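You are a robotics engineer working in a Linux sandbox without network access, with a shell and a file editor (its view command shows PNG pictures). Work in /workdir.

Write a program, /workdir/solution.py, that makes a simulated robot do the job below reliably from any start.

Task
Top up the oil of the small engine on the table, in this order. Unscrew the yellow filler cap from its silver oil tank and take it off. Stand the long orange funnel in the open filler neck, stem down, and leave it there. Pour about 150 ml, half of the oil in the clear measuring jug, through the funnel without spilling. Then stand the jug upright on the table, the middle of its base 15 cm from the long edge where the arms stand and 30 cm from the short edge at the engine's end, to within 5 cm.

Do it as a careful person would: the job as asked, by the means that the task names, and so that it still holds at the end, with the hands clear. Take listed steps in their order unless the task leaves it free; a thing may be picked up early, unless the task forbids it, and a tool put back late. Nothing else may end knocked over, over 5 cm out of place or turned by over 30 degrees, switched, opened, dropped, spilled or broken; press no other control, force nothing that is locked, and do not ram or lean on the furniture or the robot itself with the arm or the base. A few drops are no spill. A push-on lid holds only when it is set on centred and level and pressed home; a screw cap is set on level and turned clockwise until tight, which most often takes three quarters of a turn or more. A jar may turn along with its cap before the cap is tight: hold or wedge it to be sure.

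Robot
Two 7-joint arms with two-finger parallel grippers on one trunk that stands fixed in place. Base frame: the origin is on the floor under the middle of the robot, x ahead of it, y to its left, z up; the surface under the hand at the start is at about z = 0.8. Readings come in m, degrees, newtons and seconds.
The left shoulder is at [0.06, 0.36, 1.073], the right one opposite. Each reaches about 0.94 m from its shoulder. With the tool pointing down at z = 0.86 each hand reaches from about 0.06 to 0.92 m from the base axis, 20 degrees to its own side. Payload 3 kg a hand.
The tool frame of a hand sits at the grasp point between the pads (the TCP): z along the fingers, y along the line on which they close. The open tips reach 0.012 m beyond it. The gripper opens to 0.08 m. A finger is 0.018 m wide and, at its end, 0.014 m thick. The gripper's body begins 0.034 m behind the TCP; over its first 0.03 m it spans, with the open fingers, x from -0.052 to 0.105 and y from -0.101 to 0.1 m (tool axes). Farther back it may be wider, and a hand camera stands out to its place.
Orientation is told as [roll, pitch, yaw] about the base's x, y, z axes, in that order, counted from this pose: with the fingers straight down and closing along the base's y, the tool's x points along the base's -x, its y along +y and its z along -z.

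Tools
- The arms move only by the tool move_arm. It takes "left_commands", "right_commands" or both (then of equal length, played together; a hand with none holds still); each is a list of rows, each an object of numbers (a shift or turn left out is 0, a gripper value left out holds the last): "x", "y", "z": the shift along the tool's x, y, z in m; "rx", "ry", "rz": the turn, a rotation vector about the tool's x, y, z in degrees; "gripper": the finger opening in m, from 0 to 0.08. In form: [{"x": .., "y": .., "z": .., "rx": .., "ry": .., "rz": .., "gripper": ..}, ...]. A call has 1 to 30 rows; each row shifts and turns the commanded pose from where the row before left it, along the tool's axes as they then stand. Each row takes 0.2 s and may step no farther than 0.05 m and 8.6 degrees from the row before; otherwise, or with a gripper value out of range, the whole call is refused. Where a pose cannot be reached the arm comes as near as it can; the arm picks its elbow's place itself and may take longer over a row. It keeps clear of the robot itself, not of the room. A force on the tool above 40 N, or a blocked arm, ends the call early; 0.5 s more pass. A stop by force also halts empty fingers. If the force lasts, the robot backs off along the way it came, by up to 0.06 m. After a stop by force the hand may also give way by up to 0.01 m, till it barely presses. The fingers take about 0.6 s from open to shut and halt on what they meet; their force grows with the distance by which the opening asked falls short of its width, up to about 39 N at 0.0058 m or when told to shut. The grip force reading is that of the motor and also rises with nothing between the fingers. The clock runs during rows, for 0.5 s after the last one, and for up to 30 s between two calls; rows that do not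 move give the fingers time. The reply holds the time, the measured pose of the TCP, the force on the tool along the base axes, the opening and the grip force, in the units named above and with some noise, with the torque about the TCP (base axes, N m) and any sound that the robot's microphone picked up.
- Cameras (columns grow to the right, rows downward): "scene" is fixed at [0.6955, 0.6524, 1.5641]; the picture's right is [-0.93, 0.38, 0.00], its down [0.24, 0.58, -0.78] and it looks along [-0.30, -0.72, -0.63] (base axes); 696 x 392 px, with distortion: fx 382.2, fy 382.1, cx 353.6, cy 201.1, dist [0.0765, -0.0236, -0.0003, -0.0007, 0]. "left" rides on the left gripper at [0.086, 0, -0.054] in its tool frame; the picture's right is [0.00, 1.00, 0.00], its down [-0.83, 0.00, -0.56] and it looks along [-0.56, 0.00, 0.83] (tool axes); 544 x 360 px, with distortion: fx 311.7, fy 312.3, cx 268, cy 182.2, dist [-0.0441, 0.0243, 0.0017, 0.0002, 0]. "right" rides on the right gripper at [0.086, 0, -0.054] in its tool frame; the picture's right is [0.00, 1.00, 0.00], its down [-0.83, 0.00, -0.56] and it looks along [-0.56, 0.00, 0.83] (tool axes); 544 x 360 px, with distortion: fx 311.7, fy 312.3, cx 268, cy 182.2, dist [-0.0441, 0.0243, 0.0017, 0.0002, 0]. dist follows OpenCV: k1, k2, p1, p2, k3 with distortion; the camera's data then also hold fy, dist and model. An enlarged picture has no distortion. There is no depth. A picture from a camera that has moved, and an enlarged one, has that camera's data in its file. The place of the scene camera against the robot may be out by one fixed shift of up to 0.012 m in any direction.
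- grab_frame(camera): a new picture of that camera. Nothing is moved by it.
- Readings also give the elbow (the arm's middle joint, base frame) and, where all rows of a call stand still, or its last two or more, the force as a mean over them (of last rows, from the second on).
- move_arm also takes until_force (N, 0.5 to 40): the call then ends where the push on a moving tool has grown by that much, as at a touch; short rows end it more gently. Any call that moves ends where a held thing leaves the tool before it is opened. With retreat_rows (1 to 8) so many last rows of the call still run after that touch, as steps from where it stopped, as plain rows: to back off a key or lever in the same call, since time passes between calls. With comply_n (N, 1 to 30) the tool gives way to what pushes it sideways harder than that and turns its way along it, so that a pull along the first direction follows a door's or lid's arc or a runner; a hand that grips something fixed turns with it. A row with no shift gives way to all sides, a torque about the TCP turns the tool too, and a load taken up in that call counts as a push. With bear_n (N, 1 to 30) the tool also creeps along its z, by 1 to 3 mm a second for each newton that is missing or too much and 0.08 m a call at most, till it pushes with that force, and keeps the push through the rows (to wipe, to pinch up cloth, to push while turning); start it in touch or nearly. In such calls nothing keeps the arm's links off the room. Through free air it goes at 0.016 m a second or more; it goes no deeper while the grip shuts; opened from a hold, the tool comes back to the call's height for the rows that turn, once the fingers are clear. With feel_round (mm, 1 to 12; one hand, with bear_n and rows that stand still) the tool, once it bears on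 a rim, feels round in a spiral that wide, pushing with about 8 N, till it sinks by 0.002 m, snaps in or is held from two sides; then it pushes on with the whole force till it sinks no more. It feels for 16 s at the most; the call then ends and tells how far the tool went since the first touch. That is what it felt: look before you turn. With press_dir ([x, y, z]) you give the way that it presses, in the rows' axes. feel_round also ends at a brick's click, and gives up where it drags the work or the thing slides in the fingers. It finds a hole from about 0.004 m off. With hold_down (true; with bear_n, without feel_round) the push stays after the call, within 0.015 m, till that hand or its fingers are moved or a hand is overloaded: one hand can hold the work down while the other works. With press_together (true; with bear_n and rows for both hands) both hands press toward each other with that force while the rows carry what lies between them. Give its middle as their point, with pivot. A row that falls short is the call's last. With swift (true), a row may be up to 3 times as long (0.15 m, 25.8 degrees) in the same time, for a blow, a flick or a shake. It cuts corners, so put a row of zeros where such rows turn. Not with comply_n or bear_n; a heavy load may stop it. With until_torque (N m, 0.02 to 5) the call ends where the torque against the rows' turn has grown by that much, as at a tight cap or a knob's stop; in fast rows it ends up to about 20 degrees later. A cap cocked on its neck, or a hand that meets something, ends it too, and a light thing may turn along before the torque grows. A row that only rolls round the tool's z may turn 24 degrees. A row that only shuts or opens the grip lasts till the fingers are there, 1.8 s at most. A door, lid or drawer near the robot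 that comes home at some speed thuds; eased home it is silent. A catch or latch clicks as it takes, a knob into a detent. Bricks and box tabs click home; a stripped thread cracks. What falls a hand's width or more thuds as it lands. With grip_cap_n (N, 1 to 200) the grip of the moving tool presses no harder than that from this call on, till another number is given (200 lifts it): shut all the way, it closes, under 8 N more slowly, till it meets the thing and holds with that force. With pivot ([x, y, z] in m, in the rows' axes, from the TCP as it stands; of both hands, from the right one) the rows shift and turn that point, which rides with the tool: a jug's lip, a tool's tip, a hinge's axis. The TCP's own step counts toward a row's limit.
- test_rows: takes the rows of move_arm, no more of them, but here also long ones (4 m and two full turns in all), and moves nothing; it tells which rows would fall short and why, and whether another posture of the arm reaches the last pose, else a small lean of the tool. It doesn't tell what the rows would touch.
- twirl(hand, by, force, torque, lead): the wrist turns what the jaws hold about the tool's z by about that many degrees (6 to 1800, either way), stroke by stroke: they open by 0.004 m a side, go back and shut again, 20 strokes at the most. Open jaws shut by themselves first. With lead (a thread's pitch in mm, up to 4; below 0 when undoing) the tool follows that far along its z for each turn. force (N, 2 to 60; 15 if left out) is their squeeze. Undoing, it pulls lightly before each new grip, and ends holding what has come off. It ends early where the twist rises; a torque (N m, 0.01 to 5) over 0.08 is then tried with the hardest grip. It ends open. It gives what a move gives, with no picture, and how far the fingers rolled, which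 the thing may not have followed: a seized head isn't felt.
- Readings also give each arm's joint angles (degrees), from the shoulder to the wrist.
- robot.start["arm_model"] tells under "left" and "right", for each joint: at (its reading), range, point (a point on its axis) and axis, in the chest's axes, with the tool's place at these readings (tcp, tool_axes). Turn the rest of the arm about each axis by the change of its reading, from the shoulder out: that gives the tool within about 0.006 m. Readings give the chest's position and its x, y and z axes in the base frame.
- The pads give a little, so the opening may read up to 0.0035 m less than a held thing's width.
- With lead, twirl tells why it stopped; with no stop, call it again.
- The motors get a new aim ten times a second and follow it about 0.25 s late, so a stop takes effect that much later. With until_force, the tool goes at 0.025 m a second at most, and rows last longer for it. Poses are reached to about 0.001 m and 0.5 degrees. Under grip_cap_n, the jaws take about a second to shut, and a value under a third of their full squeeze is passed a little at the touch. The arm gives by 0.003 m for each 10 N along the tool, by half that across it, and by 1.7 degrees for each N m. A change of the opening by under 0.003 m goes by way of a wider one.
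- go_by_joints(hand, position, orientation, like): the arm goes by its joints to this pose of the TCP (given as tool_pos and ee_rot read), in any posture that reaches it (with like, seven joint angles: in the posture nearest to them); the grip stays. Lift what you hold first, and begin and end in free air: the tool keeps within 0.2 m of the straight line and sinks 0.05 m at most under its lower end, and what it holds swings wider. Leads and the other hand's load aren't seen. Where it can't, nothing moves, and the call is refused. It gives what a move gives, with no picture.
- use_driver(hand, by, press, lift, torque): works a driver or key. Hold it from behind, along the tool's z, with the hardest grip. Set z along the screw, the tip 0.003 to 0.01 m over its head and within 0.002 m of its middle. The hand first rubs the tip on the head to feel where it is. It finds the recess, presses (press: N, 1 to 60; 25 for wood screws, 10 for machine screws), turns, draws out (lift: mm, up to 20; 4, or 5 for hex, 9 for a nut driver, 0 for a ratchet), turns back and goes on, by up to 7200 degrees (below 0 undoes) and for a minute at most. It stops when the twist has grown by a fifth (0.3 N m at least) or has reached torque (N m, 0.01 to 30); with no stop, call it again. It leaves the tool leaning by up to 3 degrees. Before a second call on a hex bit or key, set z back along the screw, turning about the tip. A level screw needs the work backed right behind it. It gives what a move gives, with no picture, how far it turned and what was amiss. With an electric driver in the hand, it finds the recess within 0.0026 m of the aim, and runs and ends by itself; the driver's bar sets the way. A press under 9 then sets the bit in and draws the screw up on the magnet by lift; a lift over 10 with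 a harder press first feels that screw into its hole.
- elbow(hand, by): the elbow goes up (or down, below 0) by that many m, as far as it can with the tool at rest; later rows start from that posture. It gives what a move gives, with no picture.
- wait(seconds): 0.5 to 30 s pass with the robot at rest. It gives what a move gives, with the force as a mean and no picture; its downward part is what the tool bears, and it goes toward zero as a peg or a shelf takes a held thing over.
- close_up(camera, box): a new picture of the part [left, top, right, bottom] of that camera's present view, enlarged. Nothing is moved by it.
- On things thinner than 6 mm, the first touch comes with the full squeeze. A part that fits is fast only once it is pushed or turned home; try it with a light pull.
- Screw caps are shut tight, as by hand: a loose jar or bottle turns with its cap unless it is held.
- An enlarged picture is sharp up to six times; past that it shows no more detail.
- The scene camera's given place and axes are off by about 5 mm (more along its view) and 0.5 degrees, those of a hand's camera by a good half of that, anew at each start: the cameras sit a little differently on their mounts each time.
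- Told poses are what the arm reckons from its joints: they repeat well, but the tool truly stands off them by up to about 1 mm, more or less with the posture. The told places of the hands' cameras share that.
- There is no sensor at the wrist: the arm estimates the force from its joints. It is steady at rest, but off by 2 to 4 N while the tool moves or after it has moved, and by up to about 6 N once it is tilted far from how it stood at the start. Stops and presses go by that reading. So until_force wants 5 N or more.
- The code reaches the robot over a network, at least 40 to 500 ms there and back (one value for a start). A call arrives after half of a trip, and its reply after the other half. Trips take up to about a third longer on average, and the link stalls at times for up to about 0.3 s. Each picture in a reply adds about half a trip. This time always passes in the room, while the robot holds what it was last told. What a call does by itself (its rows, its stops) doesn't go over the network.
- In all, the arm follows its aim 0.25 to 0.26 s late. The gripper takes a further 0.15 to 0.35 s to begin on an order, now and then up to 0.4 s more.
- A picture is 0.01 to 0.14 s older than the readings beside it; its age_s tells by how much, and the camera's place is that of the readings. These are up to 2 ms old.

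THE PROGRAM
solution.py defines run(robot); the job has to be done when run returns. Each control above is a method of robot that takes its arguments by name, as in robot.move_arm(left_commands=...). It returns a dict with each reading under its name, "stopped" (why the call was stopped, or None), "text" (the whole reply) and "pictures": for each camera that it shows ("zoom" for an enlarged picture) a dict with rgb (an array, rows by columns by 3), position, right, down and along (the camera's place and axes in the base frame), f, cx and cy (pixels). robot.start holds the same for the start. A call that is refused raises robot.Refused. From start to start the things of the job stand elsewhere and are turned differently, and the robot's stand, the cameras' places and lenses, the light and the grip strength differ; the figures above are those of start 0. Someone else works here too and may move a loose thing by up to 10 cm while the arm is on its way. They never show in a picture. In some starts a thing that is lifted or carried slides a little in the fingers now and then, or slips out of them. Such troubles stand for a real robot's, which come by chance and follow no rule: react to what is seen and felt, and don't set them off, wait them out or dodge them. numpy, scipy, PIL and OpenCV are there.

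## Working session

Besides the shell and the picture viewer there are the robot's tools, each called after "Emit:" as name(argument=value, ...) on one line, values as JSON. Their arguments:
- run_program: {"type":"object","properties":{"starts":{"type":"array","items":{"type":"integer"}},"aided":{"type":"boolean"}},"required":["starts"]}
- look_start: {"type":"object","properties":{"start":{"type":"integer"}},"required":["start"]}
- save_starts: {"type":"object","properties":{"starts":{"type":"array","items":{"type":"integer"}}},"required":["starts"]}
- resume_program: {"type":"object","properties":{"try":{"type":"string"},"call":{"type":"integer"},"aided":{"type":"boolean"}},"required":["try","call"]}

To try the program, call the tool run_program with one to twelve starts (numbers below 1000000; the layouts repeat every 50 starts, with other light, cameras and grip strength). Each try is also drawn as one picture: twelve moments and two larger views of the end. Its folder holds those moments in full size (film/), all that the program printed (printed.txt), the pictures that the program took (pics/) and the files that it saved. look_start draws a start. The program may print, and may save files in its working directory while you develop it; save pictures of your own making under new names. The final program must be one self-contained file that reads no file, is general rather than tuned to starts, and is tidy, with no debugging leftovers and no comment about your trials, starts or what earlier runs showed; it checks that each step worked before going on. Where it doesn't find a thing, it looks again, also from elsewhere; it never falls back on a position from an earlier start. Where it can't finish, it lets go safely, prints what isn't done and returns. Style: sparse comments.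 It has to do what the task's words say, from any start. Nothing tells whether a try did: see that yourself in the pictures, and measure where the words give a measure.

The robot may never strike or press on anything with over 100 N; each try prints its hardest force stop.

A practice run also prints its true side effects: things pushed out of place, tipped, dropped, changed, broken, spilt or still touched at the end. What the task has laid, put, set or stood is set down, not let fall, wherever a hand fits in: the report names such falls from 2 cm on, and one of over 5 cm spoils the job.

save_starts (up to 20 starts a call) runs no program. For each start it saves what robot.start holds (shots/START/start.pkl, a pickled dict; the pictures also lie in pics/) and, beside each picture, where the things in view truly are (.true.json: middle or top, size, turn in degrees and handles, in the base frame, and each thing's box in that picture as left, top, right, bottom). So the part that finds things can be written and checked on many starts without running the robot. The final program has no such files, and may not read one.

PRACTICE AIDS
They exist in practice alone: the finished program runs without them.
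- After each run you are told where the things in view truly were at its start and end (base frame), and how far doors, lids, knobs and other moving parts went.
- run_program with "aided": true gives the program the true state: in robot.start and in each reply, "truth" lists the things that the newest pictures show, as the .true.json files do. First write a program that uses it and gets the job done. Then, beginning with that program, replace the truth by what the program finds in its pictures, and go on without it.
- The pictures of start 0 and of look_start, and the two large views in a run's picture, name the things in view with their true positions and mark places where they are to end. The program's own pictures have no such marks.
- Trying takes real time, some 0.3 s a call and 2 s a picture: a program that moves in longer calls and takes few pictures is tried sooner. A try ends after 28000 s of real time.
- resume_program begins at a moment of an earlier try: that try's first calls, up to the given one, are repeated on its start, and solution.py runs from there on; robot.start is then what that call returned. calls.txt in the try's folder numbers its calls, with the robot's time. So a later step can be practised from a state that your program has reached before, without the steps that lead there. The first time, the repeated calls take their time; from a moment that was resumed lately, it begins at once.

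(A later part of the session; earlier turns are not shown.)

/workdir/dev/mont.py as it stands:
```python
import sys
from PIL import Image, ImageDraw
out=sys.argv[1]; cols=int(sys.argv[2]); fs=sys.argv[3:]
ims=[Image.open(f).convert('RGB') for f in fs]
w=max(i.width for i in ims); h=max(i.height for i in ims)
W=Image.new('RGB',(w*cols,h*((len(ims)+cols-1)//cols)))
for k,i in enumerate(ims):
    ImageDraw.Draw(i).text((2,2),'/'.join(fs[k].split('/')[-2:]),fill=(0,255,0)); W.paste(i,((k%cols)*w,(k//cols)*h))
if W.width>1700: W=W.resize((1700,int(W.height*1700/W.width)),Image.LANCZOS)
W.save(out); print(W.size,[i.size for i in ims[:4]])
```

```bash
cd /workdir/runs/009_start0; ls -l --time-style=full-iso *.pkl | awk '{print $7,$9}' | sort | cut -c1-8,19- | tr '\n' ' '; python3 ../../dev/mont.py ../../view/a.png 3 p0.png p61.png p65.png g50.png g61_2.png gend1.png j3.png j4.png lev.png
```

```text
16:25:35 j0.pkl 16:25:40 j1.pkl 16:25:44 j2.pkl 16:25:52 j3.pkl 16:27:28 p0.pkl 16:27:31 p0r.pkl 16:27:34 g50.pkl 16:28:05 g56_0.pkl 16:28:20 p56.pkl 16:28:21 g56_1.pkl 16:28:26 g56_2.pkl 16:28:52 g59_0.pkl 16:29:10 p59.pkl 16:29:12 g59_1.pkl 16:29:20 g59_2.pkl 16:29:54 g61_0.pkl 16:31:16 p61.pkl 16:31:21 g61_1.pkl 16:32:42 g61_2.pkl 16:34:25 g63_0.pkl 16:35:47 p63.pkl 16:35:53 g63_1.pkl 16:36:57 g63_2.pkl 16:38:34 g65_0.pkl 16:39:57 p65.pkl 16:40:02 g65_1.pkl 16:41:13 g65_2.pkl 16:43:00 g66.5_0.pkl 16:44:05 p66.5.pkl 16:44:10 g66.5_1.pkl 16:45:11 g66.5_2.pkl 16:46:09 p1r.pkl 16:46:47 gend0.pkl 16:47:06 gend1.pkl 16:47:39 j4.pkl 16:47:52 j5.pkl 16:48:00 lev.pkl (1632, 1080) [(544, 360), (544, 360), (544, 360), (544, 358)]
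```

View /workdir/view/a.png

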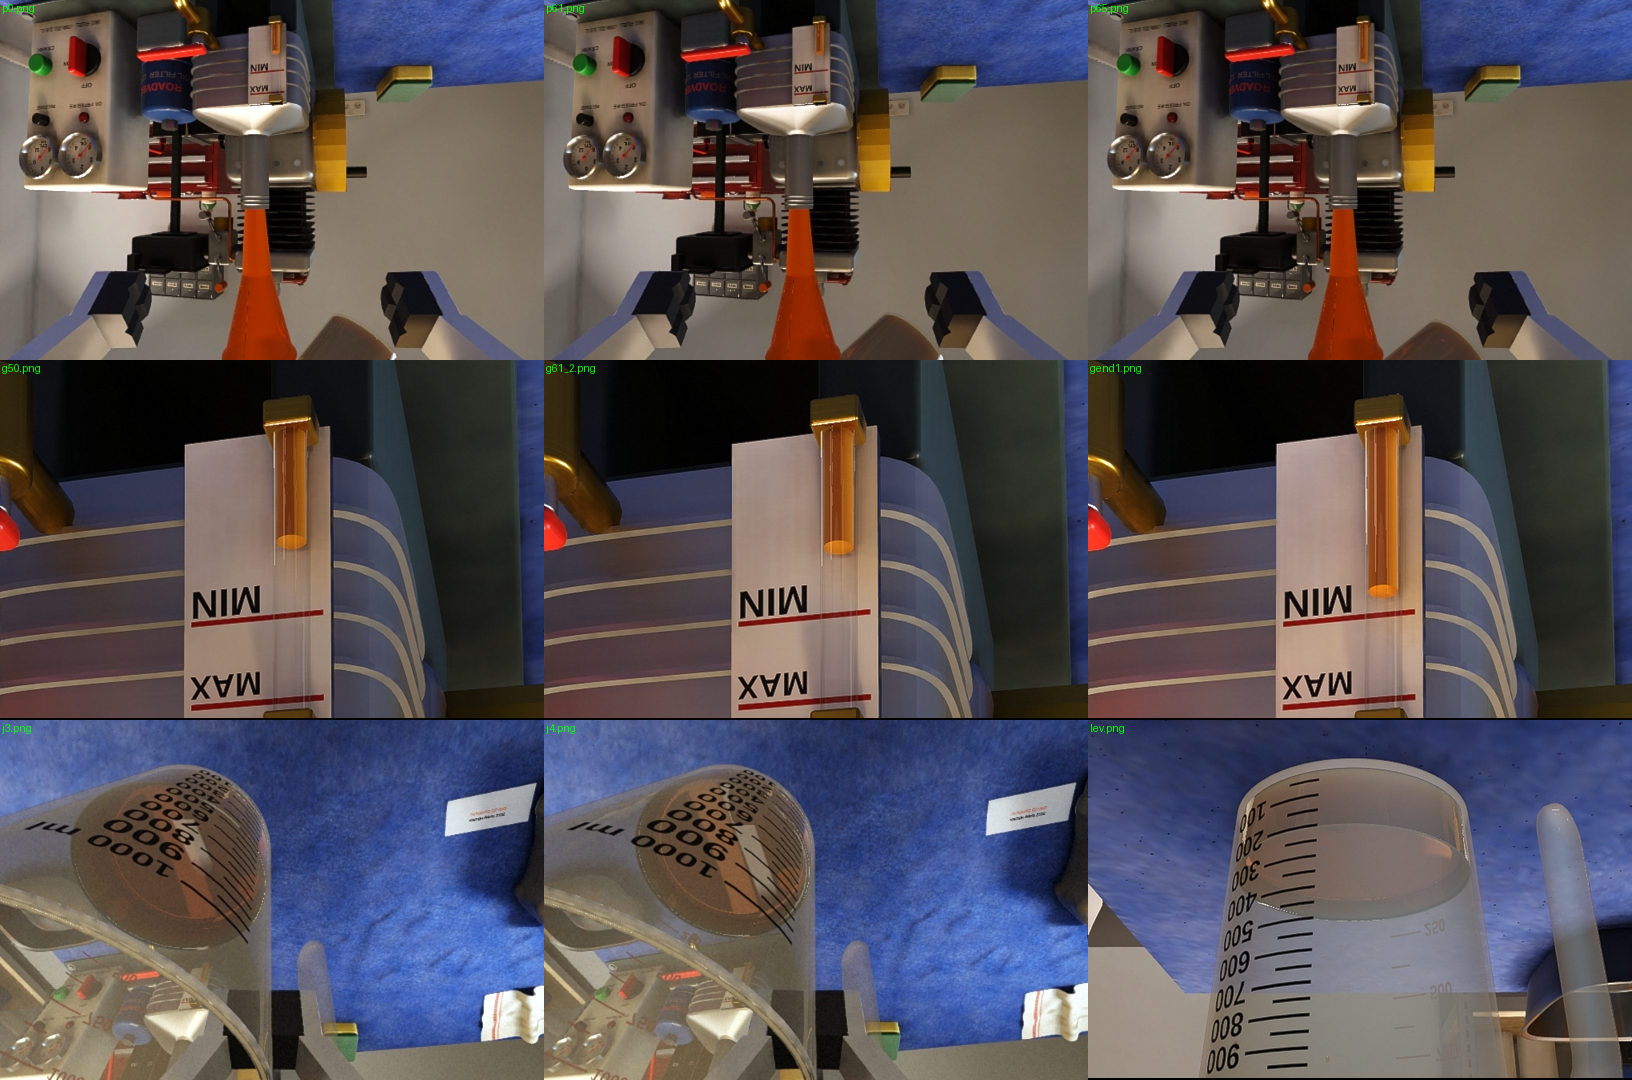

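```bash
cd /workdir; ls; ls dev runs; cat dev/base.py dev/kin.py dev/m1.py dev/off.py
```

```text
dev
pics
runs
shots
solution.py
start0
view
dev:
base.py
e1.py
e2.py
e3.py
e4.py
e5.py
e6.py
e7.py
kin.py
m1.py
model.py
mont.py
off.py
study1.py
study2.py
summ.py

runs:
003_start0
004_start3
005_start3
006_start6
007_start0
008_start0
009_start0
import numpy as np, cv2, math, pickle
from scipy.spatial.transform import Rotation as Rot
R0 = np.diag([-1.0, 1.0, -1.0])
def rot_of(rpy): return Rot.from_euler('xyz', rpy, degrees=True).as_matrix() @ R0
def rpy_of(R): return Rot.from_matrix(R @ R0).as_euler('xyz', degrees=True)
def unit(v): v=np.asarray(v,float); return v/np.linalg.norm(v)
def frame(z, x):
    z=unit(z); x=np.asarray(x,float); x=unit(x-z*(x@z)); return np.column_stack([x,np.cross(z,x),z])
CAM=np.array([0.086,0,-0.054]); CAMR=np.array([[0,1,0],[-0.827,0,-0.562],[-0.562,0,0.827]]).T
def cam_pose(eye, target, down):
    a=unit(np.asarray(target,float)-eye); d=np.asarray(down,float); d=unit(d-a*(d@a)); r=np.cross(d,a)
    R=np.column_stack([r,d,a])@CAMR.T
    R=Rot.from_matrix(R).as_matrix()
    return np.asarray(eye)-R@CAM, R
class B:
    def __init__(s, robot): s.r=robot; s.last=robot.start; s.n=0
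    def pose(s,h): return np.array(s.last[h+'_tool_pos']), rot_of(s.last[h+'_ee_rot'])
    def rows(s,p0,Ra,p1,Rb,step=0.04,ang=8):
        rv=Rot.from_matrix(Ra.T@Rb).as_rotvec()
        n=max(1,int(math.ceil(max(np.linalg.norm(p1-p0)/step,np.degrees(np.linalg.norm(rv))/ang))))
        out=[];R=Ra
        for i in range(n):
            d=R.T@(p1-p0)/n; w=np.degrees(rv)/n
            out.append(dict(x=d[0],y=d[1],z=d[2],rx=w[0],ry=w[1],rz=w[2])); R=R@Rot.from_rotvec(rv/n).as_matrix()
        return [{k:float(v) for k,v in o.items()} for o in out]
    def move(s,h,p,R=None,step=0.04,ang=8,**kw):
        p0,Ra=s.pose(h); R=Ra if R is None else R
        rows=s.rows(p0,Ra,np.asarray(p,float),R,step,ang)
        for i in range(0,len(rows),30):
            s.last=s.r.move_arm(**{h+'_commands':rows[i:i+30]},**kw)
            if s.last['stopped']: print('STOP',s.last['stopped']); break
        q,Q=s.pose(h); print(h,'at',q,'err',np.round(q-p,4),round(np.degrees(Rot.from_matrix(Q.T@R).magnitude()),2),s.last[h+'_joint angles'],s.last[h+'_force'])
        return s.last
    def grip(s,h,w,**kw):
        s.last=s.r.move_arm(**{h+'_commands':[{'gripper':w}]},**kw); print('grip',s.last[h+'_opening'],s.last[h+'_grip_force']); return s.last
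    def snap(s,cam,name,box=None):
        o=s.r.grab_frame(camera=cam) if box is None else s.r.close_up(camera=cam,box=box)
        p=o['pictures'][cam if box is None else 'zoom']
        pickle.dump(p,open(name+'.pkl','wb')); cv2.imwrite(name+'.png',p['rgb'][...,::-1]); return p
def truth(o): return {t['name']:t for t in (o['truth']['things'] if isinstance(o['truth'],dict) else o['truth'])}
class Kin:
    def __init__(s, model, chest):
        s.at=np.radians(model['at']); s.lo,s.hi=np.radians(model['range']).T
        s.pt=np.array(model['point'])+chest; s.ax=np.array(model['axis']); s.ax/=np.linalg.norm(s.ax,axis=1)[:,None]
        s.tcp=np.array(model['tcp'])+chest; s.R=Rot.from_matrix(np.array(model['tool_axes']).T).as_matrix()
        s.K=np.array([[[0,-a[2],a[1]],[a[2],0,-a[0]],[-a[1],a[0],0]] for a in s.ax]); s.K2=s.K@s.K
    def fk(s,q):
        d=q-s.at; M=np.eye(3)+np.sin(d)[:,None,None]*s.K+(1-np.cos(d))[:,None,None]*s.K2
        R=np.eye(3); t=np.zeros(3); P=np.empty((7,3)); A=np.empty((7,3))
        for i in range(7):
            P[i]=R@s.pt[i]+t; A[i]=R@s.ax[i]; R=R@M[i]; t=P[i]-R@s.pt[i]
        return R@s.tcp+t, R@s.R, P, A
    def ik(s,p,R,q,iters=60,margin=np.radians(3),pull=0.0):
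        q=np.clip(q,s.lo+margin,s.hi-margin); mid=(s.lo+s.hi)/2; half=(s.hi-s.lo)/2
        for it in range(iters):
            t,Q,P,A=s.fk(q); e=np.r_[p-t,0.3*cv2.Rodrigues(R@Q.T)[0].ravel()]
            n=np.linalg.norm(e)
            if n<3e-4 and (pull==0 or it>8): return q
            J=np.vstack([np.cross(A,t-P).T,0.3*A.T])
            Ji=J.T@np.linalg.inv(J@J.T+(1e-5+0.02*n*n)*np.eye(6))
            dq=Ji@e
            if pull and it<iters-10: g=-pull*((q-mid)/half)**5; dq+=g-Ji@(J@g)
            dq*=min(1,0.5/np.abs(dq).max()); q=np.clip(q+dq,s.lo+margin,s.hi-margin)
        return None
    def margin(s,q): return np.degrees(np.minimum(q-s.lo,s.hi-q))
def goq(b,h,p,R,seeds=20):
    k=Kin(b.r.start['arm_model'][h],np.array(b.r.start['chest position'])) if not hasattr(b,'K') else b.K[h]
    q0=np.radians(b.last[h+'_joint angles']); rng=np.random.default_rng(0); best=None
    for i in range(seeds):
        q=k.ik(np.asarray(p,float),R,q0+rng.normal(size=7)*0.6*(i>0),pull=0.1)
        if q is None: continue
        c=np.abs(q-q0).sum()+0.05*np.maximum(0,20-k.margin(q)).sum()
        if best is None or c<best[0]: best=(c,q)
    if best is None: print('no ik',h,p); return False
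    try:
        b.last=b.r.go_by_joints(hand=h,position=[float(v) for v in p],orientation=[float(v) for v in rpy_of(R)],like=[float(v) for v in np.degrees(best[1])])
    except b.r.Refused as e:
        print('refused',e); return False
    q,Q=b.pose(h); print('goq',h,q,np.round(q-p,4),'want',np.round(np.degrees(best[1])),'got',b.last[h+'_joint angles'],b.last['stopped'],b.last['time']); return True
az=lambda a:np.array([math.cos(math.radians(a)),math.sin(math.radians(a)),0])
UP=np.array([0,0,1.])
def turn(axis,deg): return Rot.from_rotvec(unit(axis)*math.radians(deg)).as_matrix()
class Arm:
    def __init__(s,b,h):
        s.b=b; s.h=h; s.r=b.r; s.cmd=b.pose(h)
    def pose(s): return s.b.pose(s.h)
    def get(s,k): return s.b.last[s.h+'_'+k]
    def rows(s,way,step,ang,start=None):
        p,R=start or s.cmd; out=[]
        for p1,R1 in way:
            out+=s.b.rows(p,R,np.asarray(p1,float),R1,step,ang); p,R=np.asarray(p1,float),R1
        return out
    def path(s,way,step=0.035,ang=7,tag='',**kw):
        rows=s.rows(way,step,ang)
        for i in range(0,len(rows),30):
            s.b.last=s.r.move_arm(**{s.h+'_commands':rows[i:i+30]},**kw)
            if s.b.last['stopped']: break
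        p,R=np.asarray(way[-1][0],float),way[-1][1]; q,Q=s.pose(); ea=np.degrees(Rot.from_matrix(Q.T@R).magnitude())
        s.cmd=(q,Q) if s.b.last['stopped'] or np.linalg.norm(q-p)>0.008 or ea>4 else (p,R)
        print(f"{s.b.last['time']:.1f}",tag,s.h,q,np.round((q-p)*1000,1),round(ea,1),s.get('joint angles'),s.get('force'),s.get('torque'),s.get('opening'),s.b.last['stopped'] or '')
        return not s.b.last['stopped']
    def to(s,p,R=None,**kw): return s.path([(p,s.cmd[1] if R is None else R)],**kw)
    def grip(s,w,**kw):
        s.b.last=s.r.move_arm(**{s.h+'_commands':[{'gripper':w}]},**kw); print(f"{s.b.last['time']:.1f}",'grip',s.get('opening'),s.get('grip_force'),np.round((s.pose()[0]-s.cmd[0])*1000,1),s.get('force'),s.b.last['stopped'] or '')
    def goq(s,p,R,like=None):
        if like is None: ok=goq(s.b,s.h,p,R)
        else:
            s.b.last=s.r.go_by_joints(hand=s.h,position=[float(v) for v in p],orientation=[float(v) for v in rpy_of(R)],like=like); ok=True; print('goq',s.get('joint angles'),s.b.last['time'])
        if ok: s.cmd=(np.asarray(p,float),R)
    def look(s,eye,tgt,down=UP): s.goq(*cam_pose(np.array(eye,float),tgt,down))
exec(open('/workdir/dev/base.py').read()); exec(open('/workdir/dev/kin.py').read())
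np.set_printoptions(precision=4,suppress=True,linewidth=170)
S=pickle.load(open('/workdir/shots/0/start.pkl','rb'))
K={h:Kin(S['arm_model'][h],np.array(S['chest position'])) for h in ('left','right')}
def proj(p,X):
    X=np.asarray(X,float); d=X-p['position']; z=d@p['along']; x=d@p['right']/z; y=d@p['down']/z
    if p.get('dist') is not None:
        k1,k2,p1,p2,k3=p['dist']; r=x*x+y*y; g=1+r*(k1+r*(k2+r*k3))
        x,y=x*g+2*p1*x*y+p2*(r+2*x*x), y*g+p1*(r+2*y*y)+2*p2*x*y
    return np.stack([p['cx']+p['f']*x,p['cy']+p.get('fy',p['f'])*y],-1)
def ortho(p,o,u,v,ur,vr,res=0.0002,grid=0.01):
    us=np.arange(ur[0],ur[1],res); vs=np.arange(vr[1],vr[0],-res)
    X=np.asarray(o)+us[None,:,None]*np.asarray(u)+vs[:,None,None]*np.asarray(v)
    m=proj(p,X).astype(np.float32); im=cv2.remap(p['rgb'],m[...,0],m[...,1],cv2.INTER_CUBIC)[...,::-1].copy()
    ov=im.copy()
    for g in np.arange(np.ceil(ur[0]/grid),ur[1]/grid):
        c=int(round((g*grid-ur[0])/res)); cv2.line(ov,(c,0),(c,im.shape[0]),(0,255,0),1); cv2.putText(im,str(int(round(g*grid*1000))),(c+1,12),0,0.35,(0,255,255))
    for g in np.arange(np.ceil(vr[0]/grid),vr[1]/grid):
        c=int(round((vr[1]-g*grid)/res)); cv2.line(ov,(0,c),(im.shape[1],c),(0,255,0),1); cv2.putText(im,str(int(round(g*grid*1000))),(1,c-1),0,0.35,(0,255,255))
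    return cv2.addWeighted(im,0.78,ov,0.22,0)
az=lambda a:np.array([math.cos(math.radians(a)),math.sin(math.radians(a)),0])
UP=np.array([0,0,1.])
L=lambda f:pickle.load(open(f,'rb'))
```

```bash
cd /workdir; cat dev/e5.py dev/e6.py dev/e7.py; cat dev/model.py | head -c 1500; cat dev/mont.py; ls runs/009_start0 runs/009_start0/*/ | head -100
```

```text
def run(robot):
    b=B(robot); Rr=Arm(b,'right'); Lf=Arm(b,'left'); T=truth(robot.start)
    cap=np.array(T['oil filler cap']['centre']); c=cap*[1,1,0]
    Lf.look(cap+0.33*az(140)+[0,0,0.14],cap)
    base=turn([0,1,0],-15)@R0
    Rz=lambda a:turn(UP,a)@base
    g=cap+[0.002,0.002,0.003]
    Rr.to(g-0.14*base[:,2],base); Rr.grip(0.06); Rr.path([(g-0.06*base[:,2],Rz(-30)),(g,Rz(-30))],step=0.015)
    b.snap('left','c0'); b.snap('right','c0r')
    for i in range(14):
        Rr.grip(0.0); m=Rr.pose()[0]; y=Rr.cmd[1][:,1]; g=g+y*((m-g)@y)
        Rr.path([(g,Rz(a)) for a in (-30,-10,10,30)],tag='turn')
        if i==0: b.snap('left','c1')
        Rr.to(g+[0,0,0.004],tag='pull')
        rise=Rr.pose()[0][2]-g[2]
        if i in (0,3): b.snap('left','c2_%d'%i,[200,130,340,230])
        if rise>0.003 and Rr.get('force')[2]>-5: break
        Rr.to(g); Rr.grip(0.056); Rr.path([(g,Rz(a)) for a in (10,-10,-30)])
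    print('strokes',i+1)
    Rr.to(g+[0,0,0.04],step=0.01,until_force=12); b.snap('left','c3',[200,130,340,230]); b.snap('right','c3r')
    Rr.to(g+[-0.05,0,0.1],base)
    spot=c+[-0.17,0.13,0.812]
    Rr.path([(spot+[0,0,0.3],R0),(spot+[0,0,0.03],R0)])
    Rr.to(spot-[0,0,0.01],step=0.003,until_force=6); Rr.grip(0.06); Rr.to(spot+[0,0,0.3])
    print(truth(robot.grab_frame(camera='right')).get('oil filler cap'))
def run(robot):
    print(robot.start.keys())
    b=B(robot); b.K={h:Kin(MODEL[h],np.array([0,0,1.073])) for h in MODEL}; Rr=Arm(b,'right'); Lf=Arm(b,'left')
    cap=np.array([0.7,-0.17,1.021]); c=cap*[1,1,0]
    park=np.array([0.3,0.55,1.3])
    Lf.to(park,R0)
    spot=c+[-0.17,0.13,0.812]
    Rr.path([(spot+[0,0,0.3],R0),(spot+[0,0,0.02],R0)])
    Rr.to(spot-[0,0,0.01],step=0.003,until_force=6); Rr.grip(0.06); Rr.to(spot+[0,0,0.25])
    print(truth(robot.grab_frame(camera='right')).get('oil filler cap'))
    ax=az(28)*0.989+UP*0.148; tip=np.array([0.584,0.243,0.824])-0.122*ax-0.006*az(118)
    z=turn(ax,20)@np.cross(np.cross(ax,-UP),ax); R=frame(z,-ax); g=tip+0.13*ax
    Rr.to(g-0.2*z,R); b.snap('right','f0'); Rr.to(g-0.07*z); b.snap('right','f1'); Rr.to(g,step=0.01,until_force=10); Rr.grip(0); b.snap('right','f2')
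    Rr.to(g-0.05*z,step=0.01); Rr.to(c+[-0.15,0.15,1.2]); b.snap('right','f3')
    print(truth(robot.grab_frame(camera='scene')).get('long funnel'))
    Ri=frame(az(55),-UP)
    Rr.goq(c+[-0.12,0,1.25],Ri,like=[-18,14,26,122,119,58,-145])
    Rr.to(c+[0,0,1.027+0.13+0.02]); b.snap('right','f4')
    print(truth(robot.grab_frame(camera='scene')).get('long funnel'))
    Lf.look(cap+0.3*az(135)+[0,0,0.15],cap+[0,0,0.04]); b.snap('left','w0'); b.snap('left','w0z',[182,120,362,240])
    Lf.look(cap+0.3*az(85)+[0,0,0.15],cap+[0,0,0.04]); b.snap('left','w1'); b.snap('left','w1z',[182,120,362,240])
    Rr.to(c+[0,0,1.06],step=0.005,until_force=7); b.snap('left','w2')
    Rr.grip(0.07); Rr.to(Rr.cmd[0]-0.09*az(55),step=0.015); b.snap('left','w3'); b.snap('right','w3r')
    print(truth(robot.grab_frame(camera='scene')).get('long funnel'))
    Lf.look(cap+0.3*az(160)+[0,0,0.05],cap+[-0.05,0.03,-0.12]); b.snap('left','g0'); b.snap('left','g0z',[212,130,332,230])
    Lf.to(park,R0)
def run(robot):
    b=B(robot); b.K={h:Kin(MODEL[h],np.array([0,0,1.073])) for h in MODEL}; Rr=Arm(b,'right'); Lf=Arm(b,'left')
    cap=np.array([0.7,-0.17,1.021]); c=cap*[1,1,0]
    park=np.array([0.3,0.55,1.3])
    def jt(): print('   JUG',truth(robot.grab_frame(camera='scene')).get('measuring jug'))
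    Rr.to(Rr.cmd[0]+[-0.1,0,0.15])
    yaw=122; ax=np.array([0.332,0.111,0.8])-0.0155*az(yaw); beta=30
    e=az(yaw+beta); R=frame(-UP,np.cross(UP,e)); R=turn(np.cross(UP,e),3.4)@R; g=ax+0.0565*e+0.128*UP
    Rr.goq(g-0.08*R[:,2],R); Rr.grip(0.035); b.snap('right','j0'); Rr.to(g,step=0.015); Rr.grip(0); b.snap('right','j1')
    Rr.to(g+[0,0,0.1],step=0.015); b.snap('right','j2'); jt()
    a=45; d0=az(yaw); lip0=ax-0.071*d0+0.145*UP
    def pose(lip,a,th):
        T=turn(np.cross(UP,-az(a)),th)@turn(UP,a-yaw); return np.asarray(lip)+T@(g-lip0),T@R
    top=c+[0,0,1.215]
    stage=c+[-0.35,0.1,1.15]
    Rr.path([pose(stage,a,0)],step=0.025,ang=5); b.snap('right','j3'); jt()
    Rr.path([pose(top+0.15*az(135)+[0,0,0.03],a,42),pose(top+[0,0,0.025]+0.01*az(a),a,50)],step=0.015,ang=2.5); jt()
    Lf.look(cap+0.33*az(165)+[0,0,0.0],cap+[-0.03,0.02,-0.02]); b.snap('left','p0'); b.snap('right','p0r')
    def gauge(n):
        p=b.r.start.get('x'); q,Q=Lf.pose(); eye=q+Q@CAM; v=(Q@CAMR).T@(np.array([0.637,-0.14,0.89])-eye); u=np.array([268,182])+311*v[:2]/v[2]
        o=robot.close_up(camera='left',box=[int(u[0]-68),int(u[1]-45),int(u[0]+68),int(u[1]+45)]); p=o['pictures']['zoom']
        pickle.dump(p,open(n+'.pkl','wb')); cv2.imwrite(n+'.png',p['rgb'][...,::-1]); print(n,o.get('time'),o['text'][:0])
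    gauge('g50')
    for th in (56,59,61,63,65,66.5):
        Rr.path([pose(top+0.01*az(a),a,th)],step=0.008,ang=0.7,tag='th%g'%th)
        for i in range(3):
            gauge('g%g_%d'%(th,i)); o=robot.wait(seconds=2.5)
            if i==0: b.snap('left','p%g'%th)
        print(o['text'][-200:].replace('\n',' | ')); jt()
    b.snap('right','p1r')
    Rr.path([pose(top+0.01*az(a)+[0,0,0.02],a,48)],step=0.008,ang=2.5); gauge('gend0'); robot.wait(seconds=5); gauge('gend1')
    Lf.to(park,R0)
    Rr.path([pose(top+0.15*az(135)+[0,0,0.03],a,42),pose(stage,a,0)],step=0.02,ang=4); b.snap('right','j4'); jt()
    goal=np.array([0.325,-0.15,0.945])-0.071*az(a)
    Rr.path([pose(goal+[0,0,0.02],a,0)],step=0.02); Rr.path([pose(goal-[0,0,0.01],a,0)],step=0.003,until_force=8); Rr.grip(0.035); b.snap('right','j5'); Rr.to(Rr.cmd[0]+[0,0,0.15],step=0.02); jt()
    Lf.look([0.325,0.12,0.95],[0.325,-0.15,0.84]); b.snap('left','lev',[150,100,390,260])
MODEL={'left': {'at': [24.25, -7.61, 5.93, 83.31, 0.8, 104.24, 30.37], 'range': [[-164.0, 164.0], [-99.0, 99.0], [-164.0, 164.0], [6.0, 174.0], [-164.0, 164.0], [-33.0, 179.0], [-209.0, 119.0]], 'point': [[0.06, 0.36, 0.0], [0.06, 0.36, 0.0], [0.0218, 0.3772, 0.3132], [0.0925, 0.336, 0.3241], [0.3956, 0.1573, 0.4986], [0.3956, 0.1573, 0.4986], [0.4716, 0.1129, 0.3917]], 'axis': [[0.0, 0.0, -1.0], [0.4107, 0.9118, 0.0], [0.1208, -0.0544, -0.9912], [0.502, 0.8648, 0.0137], [-0.8365, 0.4895, -0.2463], [0.505, 0.8631, 0.0002], [-0.0004, 0.0, 1.0]], 'slides': [False, False, False, False, False, False, False], 'tcp': [0.4716, 0.1129, 0.2917], 'tool_axes': [[-1.0, -0.0007, -0.0004], [-0.0007, 1.0, 0.0], [0.0004, 0.0, -1.0]]}, 'right': {'at': [3.92, -23.82, 4.14, 113.32, 1.68, 90.31, 7.73], 'range': [[-164.0, 164.0], [-99.0, 99.0], [-164.0, 164.0], [6.0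, 174.0], [-164.0, 164.0], [-33.0, 179.0], [-209.0, 119.0]], 'point': [[0.06, -0.36, 0.0], [0.06, -0.36, 0.0], [-0.0673, -0.3687, 0.2891], [0.0074, -0.3576, 0.3223], [0.3869, -0.3037, 0.4078], [0.3869, -0.3037, 0.4078], [0.4744, -0.2919, 0.301]], 'axis': [[0.0, 0.0, 1.0], [-0.0683, 0.9977, 0.0], [-0.4029, -0.0276, 0.9148], [-0.1341, 0.9905, -0.0292], [0.9909, 0.1343, 0.0078], [-0.1343, 0.9909, 0.0002], [0.0023, 0.0005, -1.0]], 'slides': [False, False, False, False, False, False, False], 'tcp': [0.4746, -0.2918, 0.201], 'tool_axes': [[-1.0, 0.0001, -0.0023], [0.0001, 1.0, 0.0005], [0.0023, 0.0005, -1.0]]}}
import sys
from PIL import Image, ImageDraw
out=sys.argv[1]; cols=int(sys.argv[2]); fs=sys.argv[3:]
ims=[Image.open(f).convert('RGB') for f in fs]
w=max(i.width for i in ims); h=max(i.height for i in ims)
W=Image.new('RGB',(w*cols,h*((len(ims)+cols-1)//cols)))
for k,i in enumerate(ims):
    ImageDraw.Draw(i).text((2,2),'/'.join(fs[k].split('/')[-2:]),fill=(0,255,0)); W.paste(i,((k%cols)*w,(k//cols)*h))
if W.width>1700: W=W.resize((1700,int(W.height*1700/W.width)),Image.LANCZOS)
W.save(out); print(W.size,[i.size for i in ims[:4]])
runs/009_start0:
calls.txt
film
film.png
g50.pkl
g50.png
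g56_0.pkl
g56_0.png
g56_1.pkl
g56_1.png
g56_2.pkl
g56_2.png
g59_0.pkl
g59_0.png
g59_1.pkl
g59_1.png
g59_2.pkl
g59_2.png
g61_0.pkl
g61_0.png
g61_1.pkl
g61_1.png
g61_2.pkl
g61_2.png
g63_0.pkl
g63_0.png
g63_1.pkl
g63_1.png
g63_2.pkl
g63_2.png
g65_0.pkl
g65_0.png
g65_1.pkl
g65_1.png
g65_2.pkl
g65_2.png
g66.5_0.pkl
g66.5_0.png
g66.5_1.pkl
g66.5_1.png
g66.5_2.pkl
g66.5_2.png
gend0.pkl
gend0.png
gend1.pkl
gend1.png
j0.pkl
j0.png
j1.pkl
j1.png
j2.pkl
j2.png
j3.pkl
j3.png
j4.pkl
j4.png
j5.pkl
j5.png
lev.pkl
lev.png
p0.pkl
p0.png
p0r.pkl
p0r.png
p1r.pkl
p1r.png
p56.pkl
p56.png
p59.pkl
p59.png
p61.pkl
p61.png
p63.pkl
p63.png
p65.pkl
p65.png
p66.5.pkl
p66.5.png
pics
printed.txt
solution.py

runs/009_start0/film/:
00_64s.png
01_82s.png
02_100s.png
03_112s.png
04_132s.png
05_147s.png
06_163s.png
07_186s.png
08_198s.png
09_209s.png
10_233s.png
11_251s.png

runs/009_start0/pics/:
112_right.json
112_right.png
116_right.json
```

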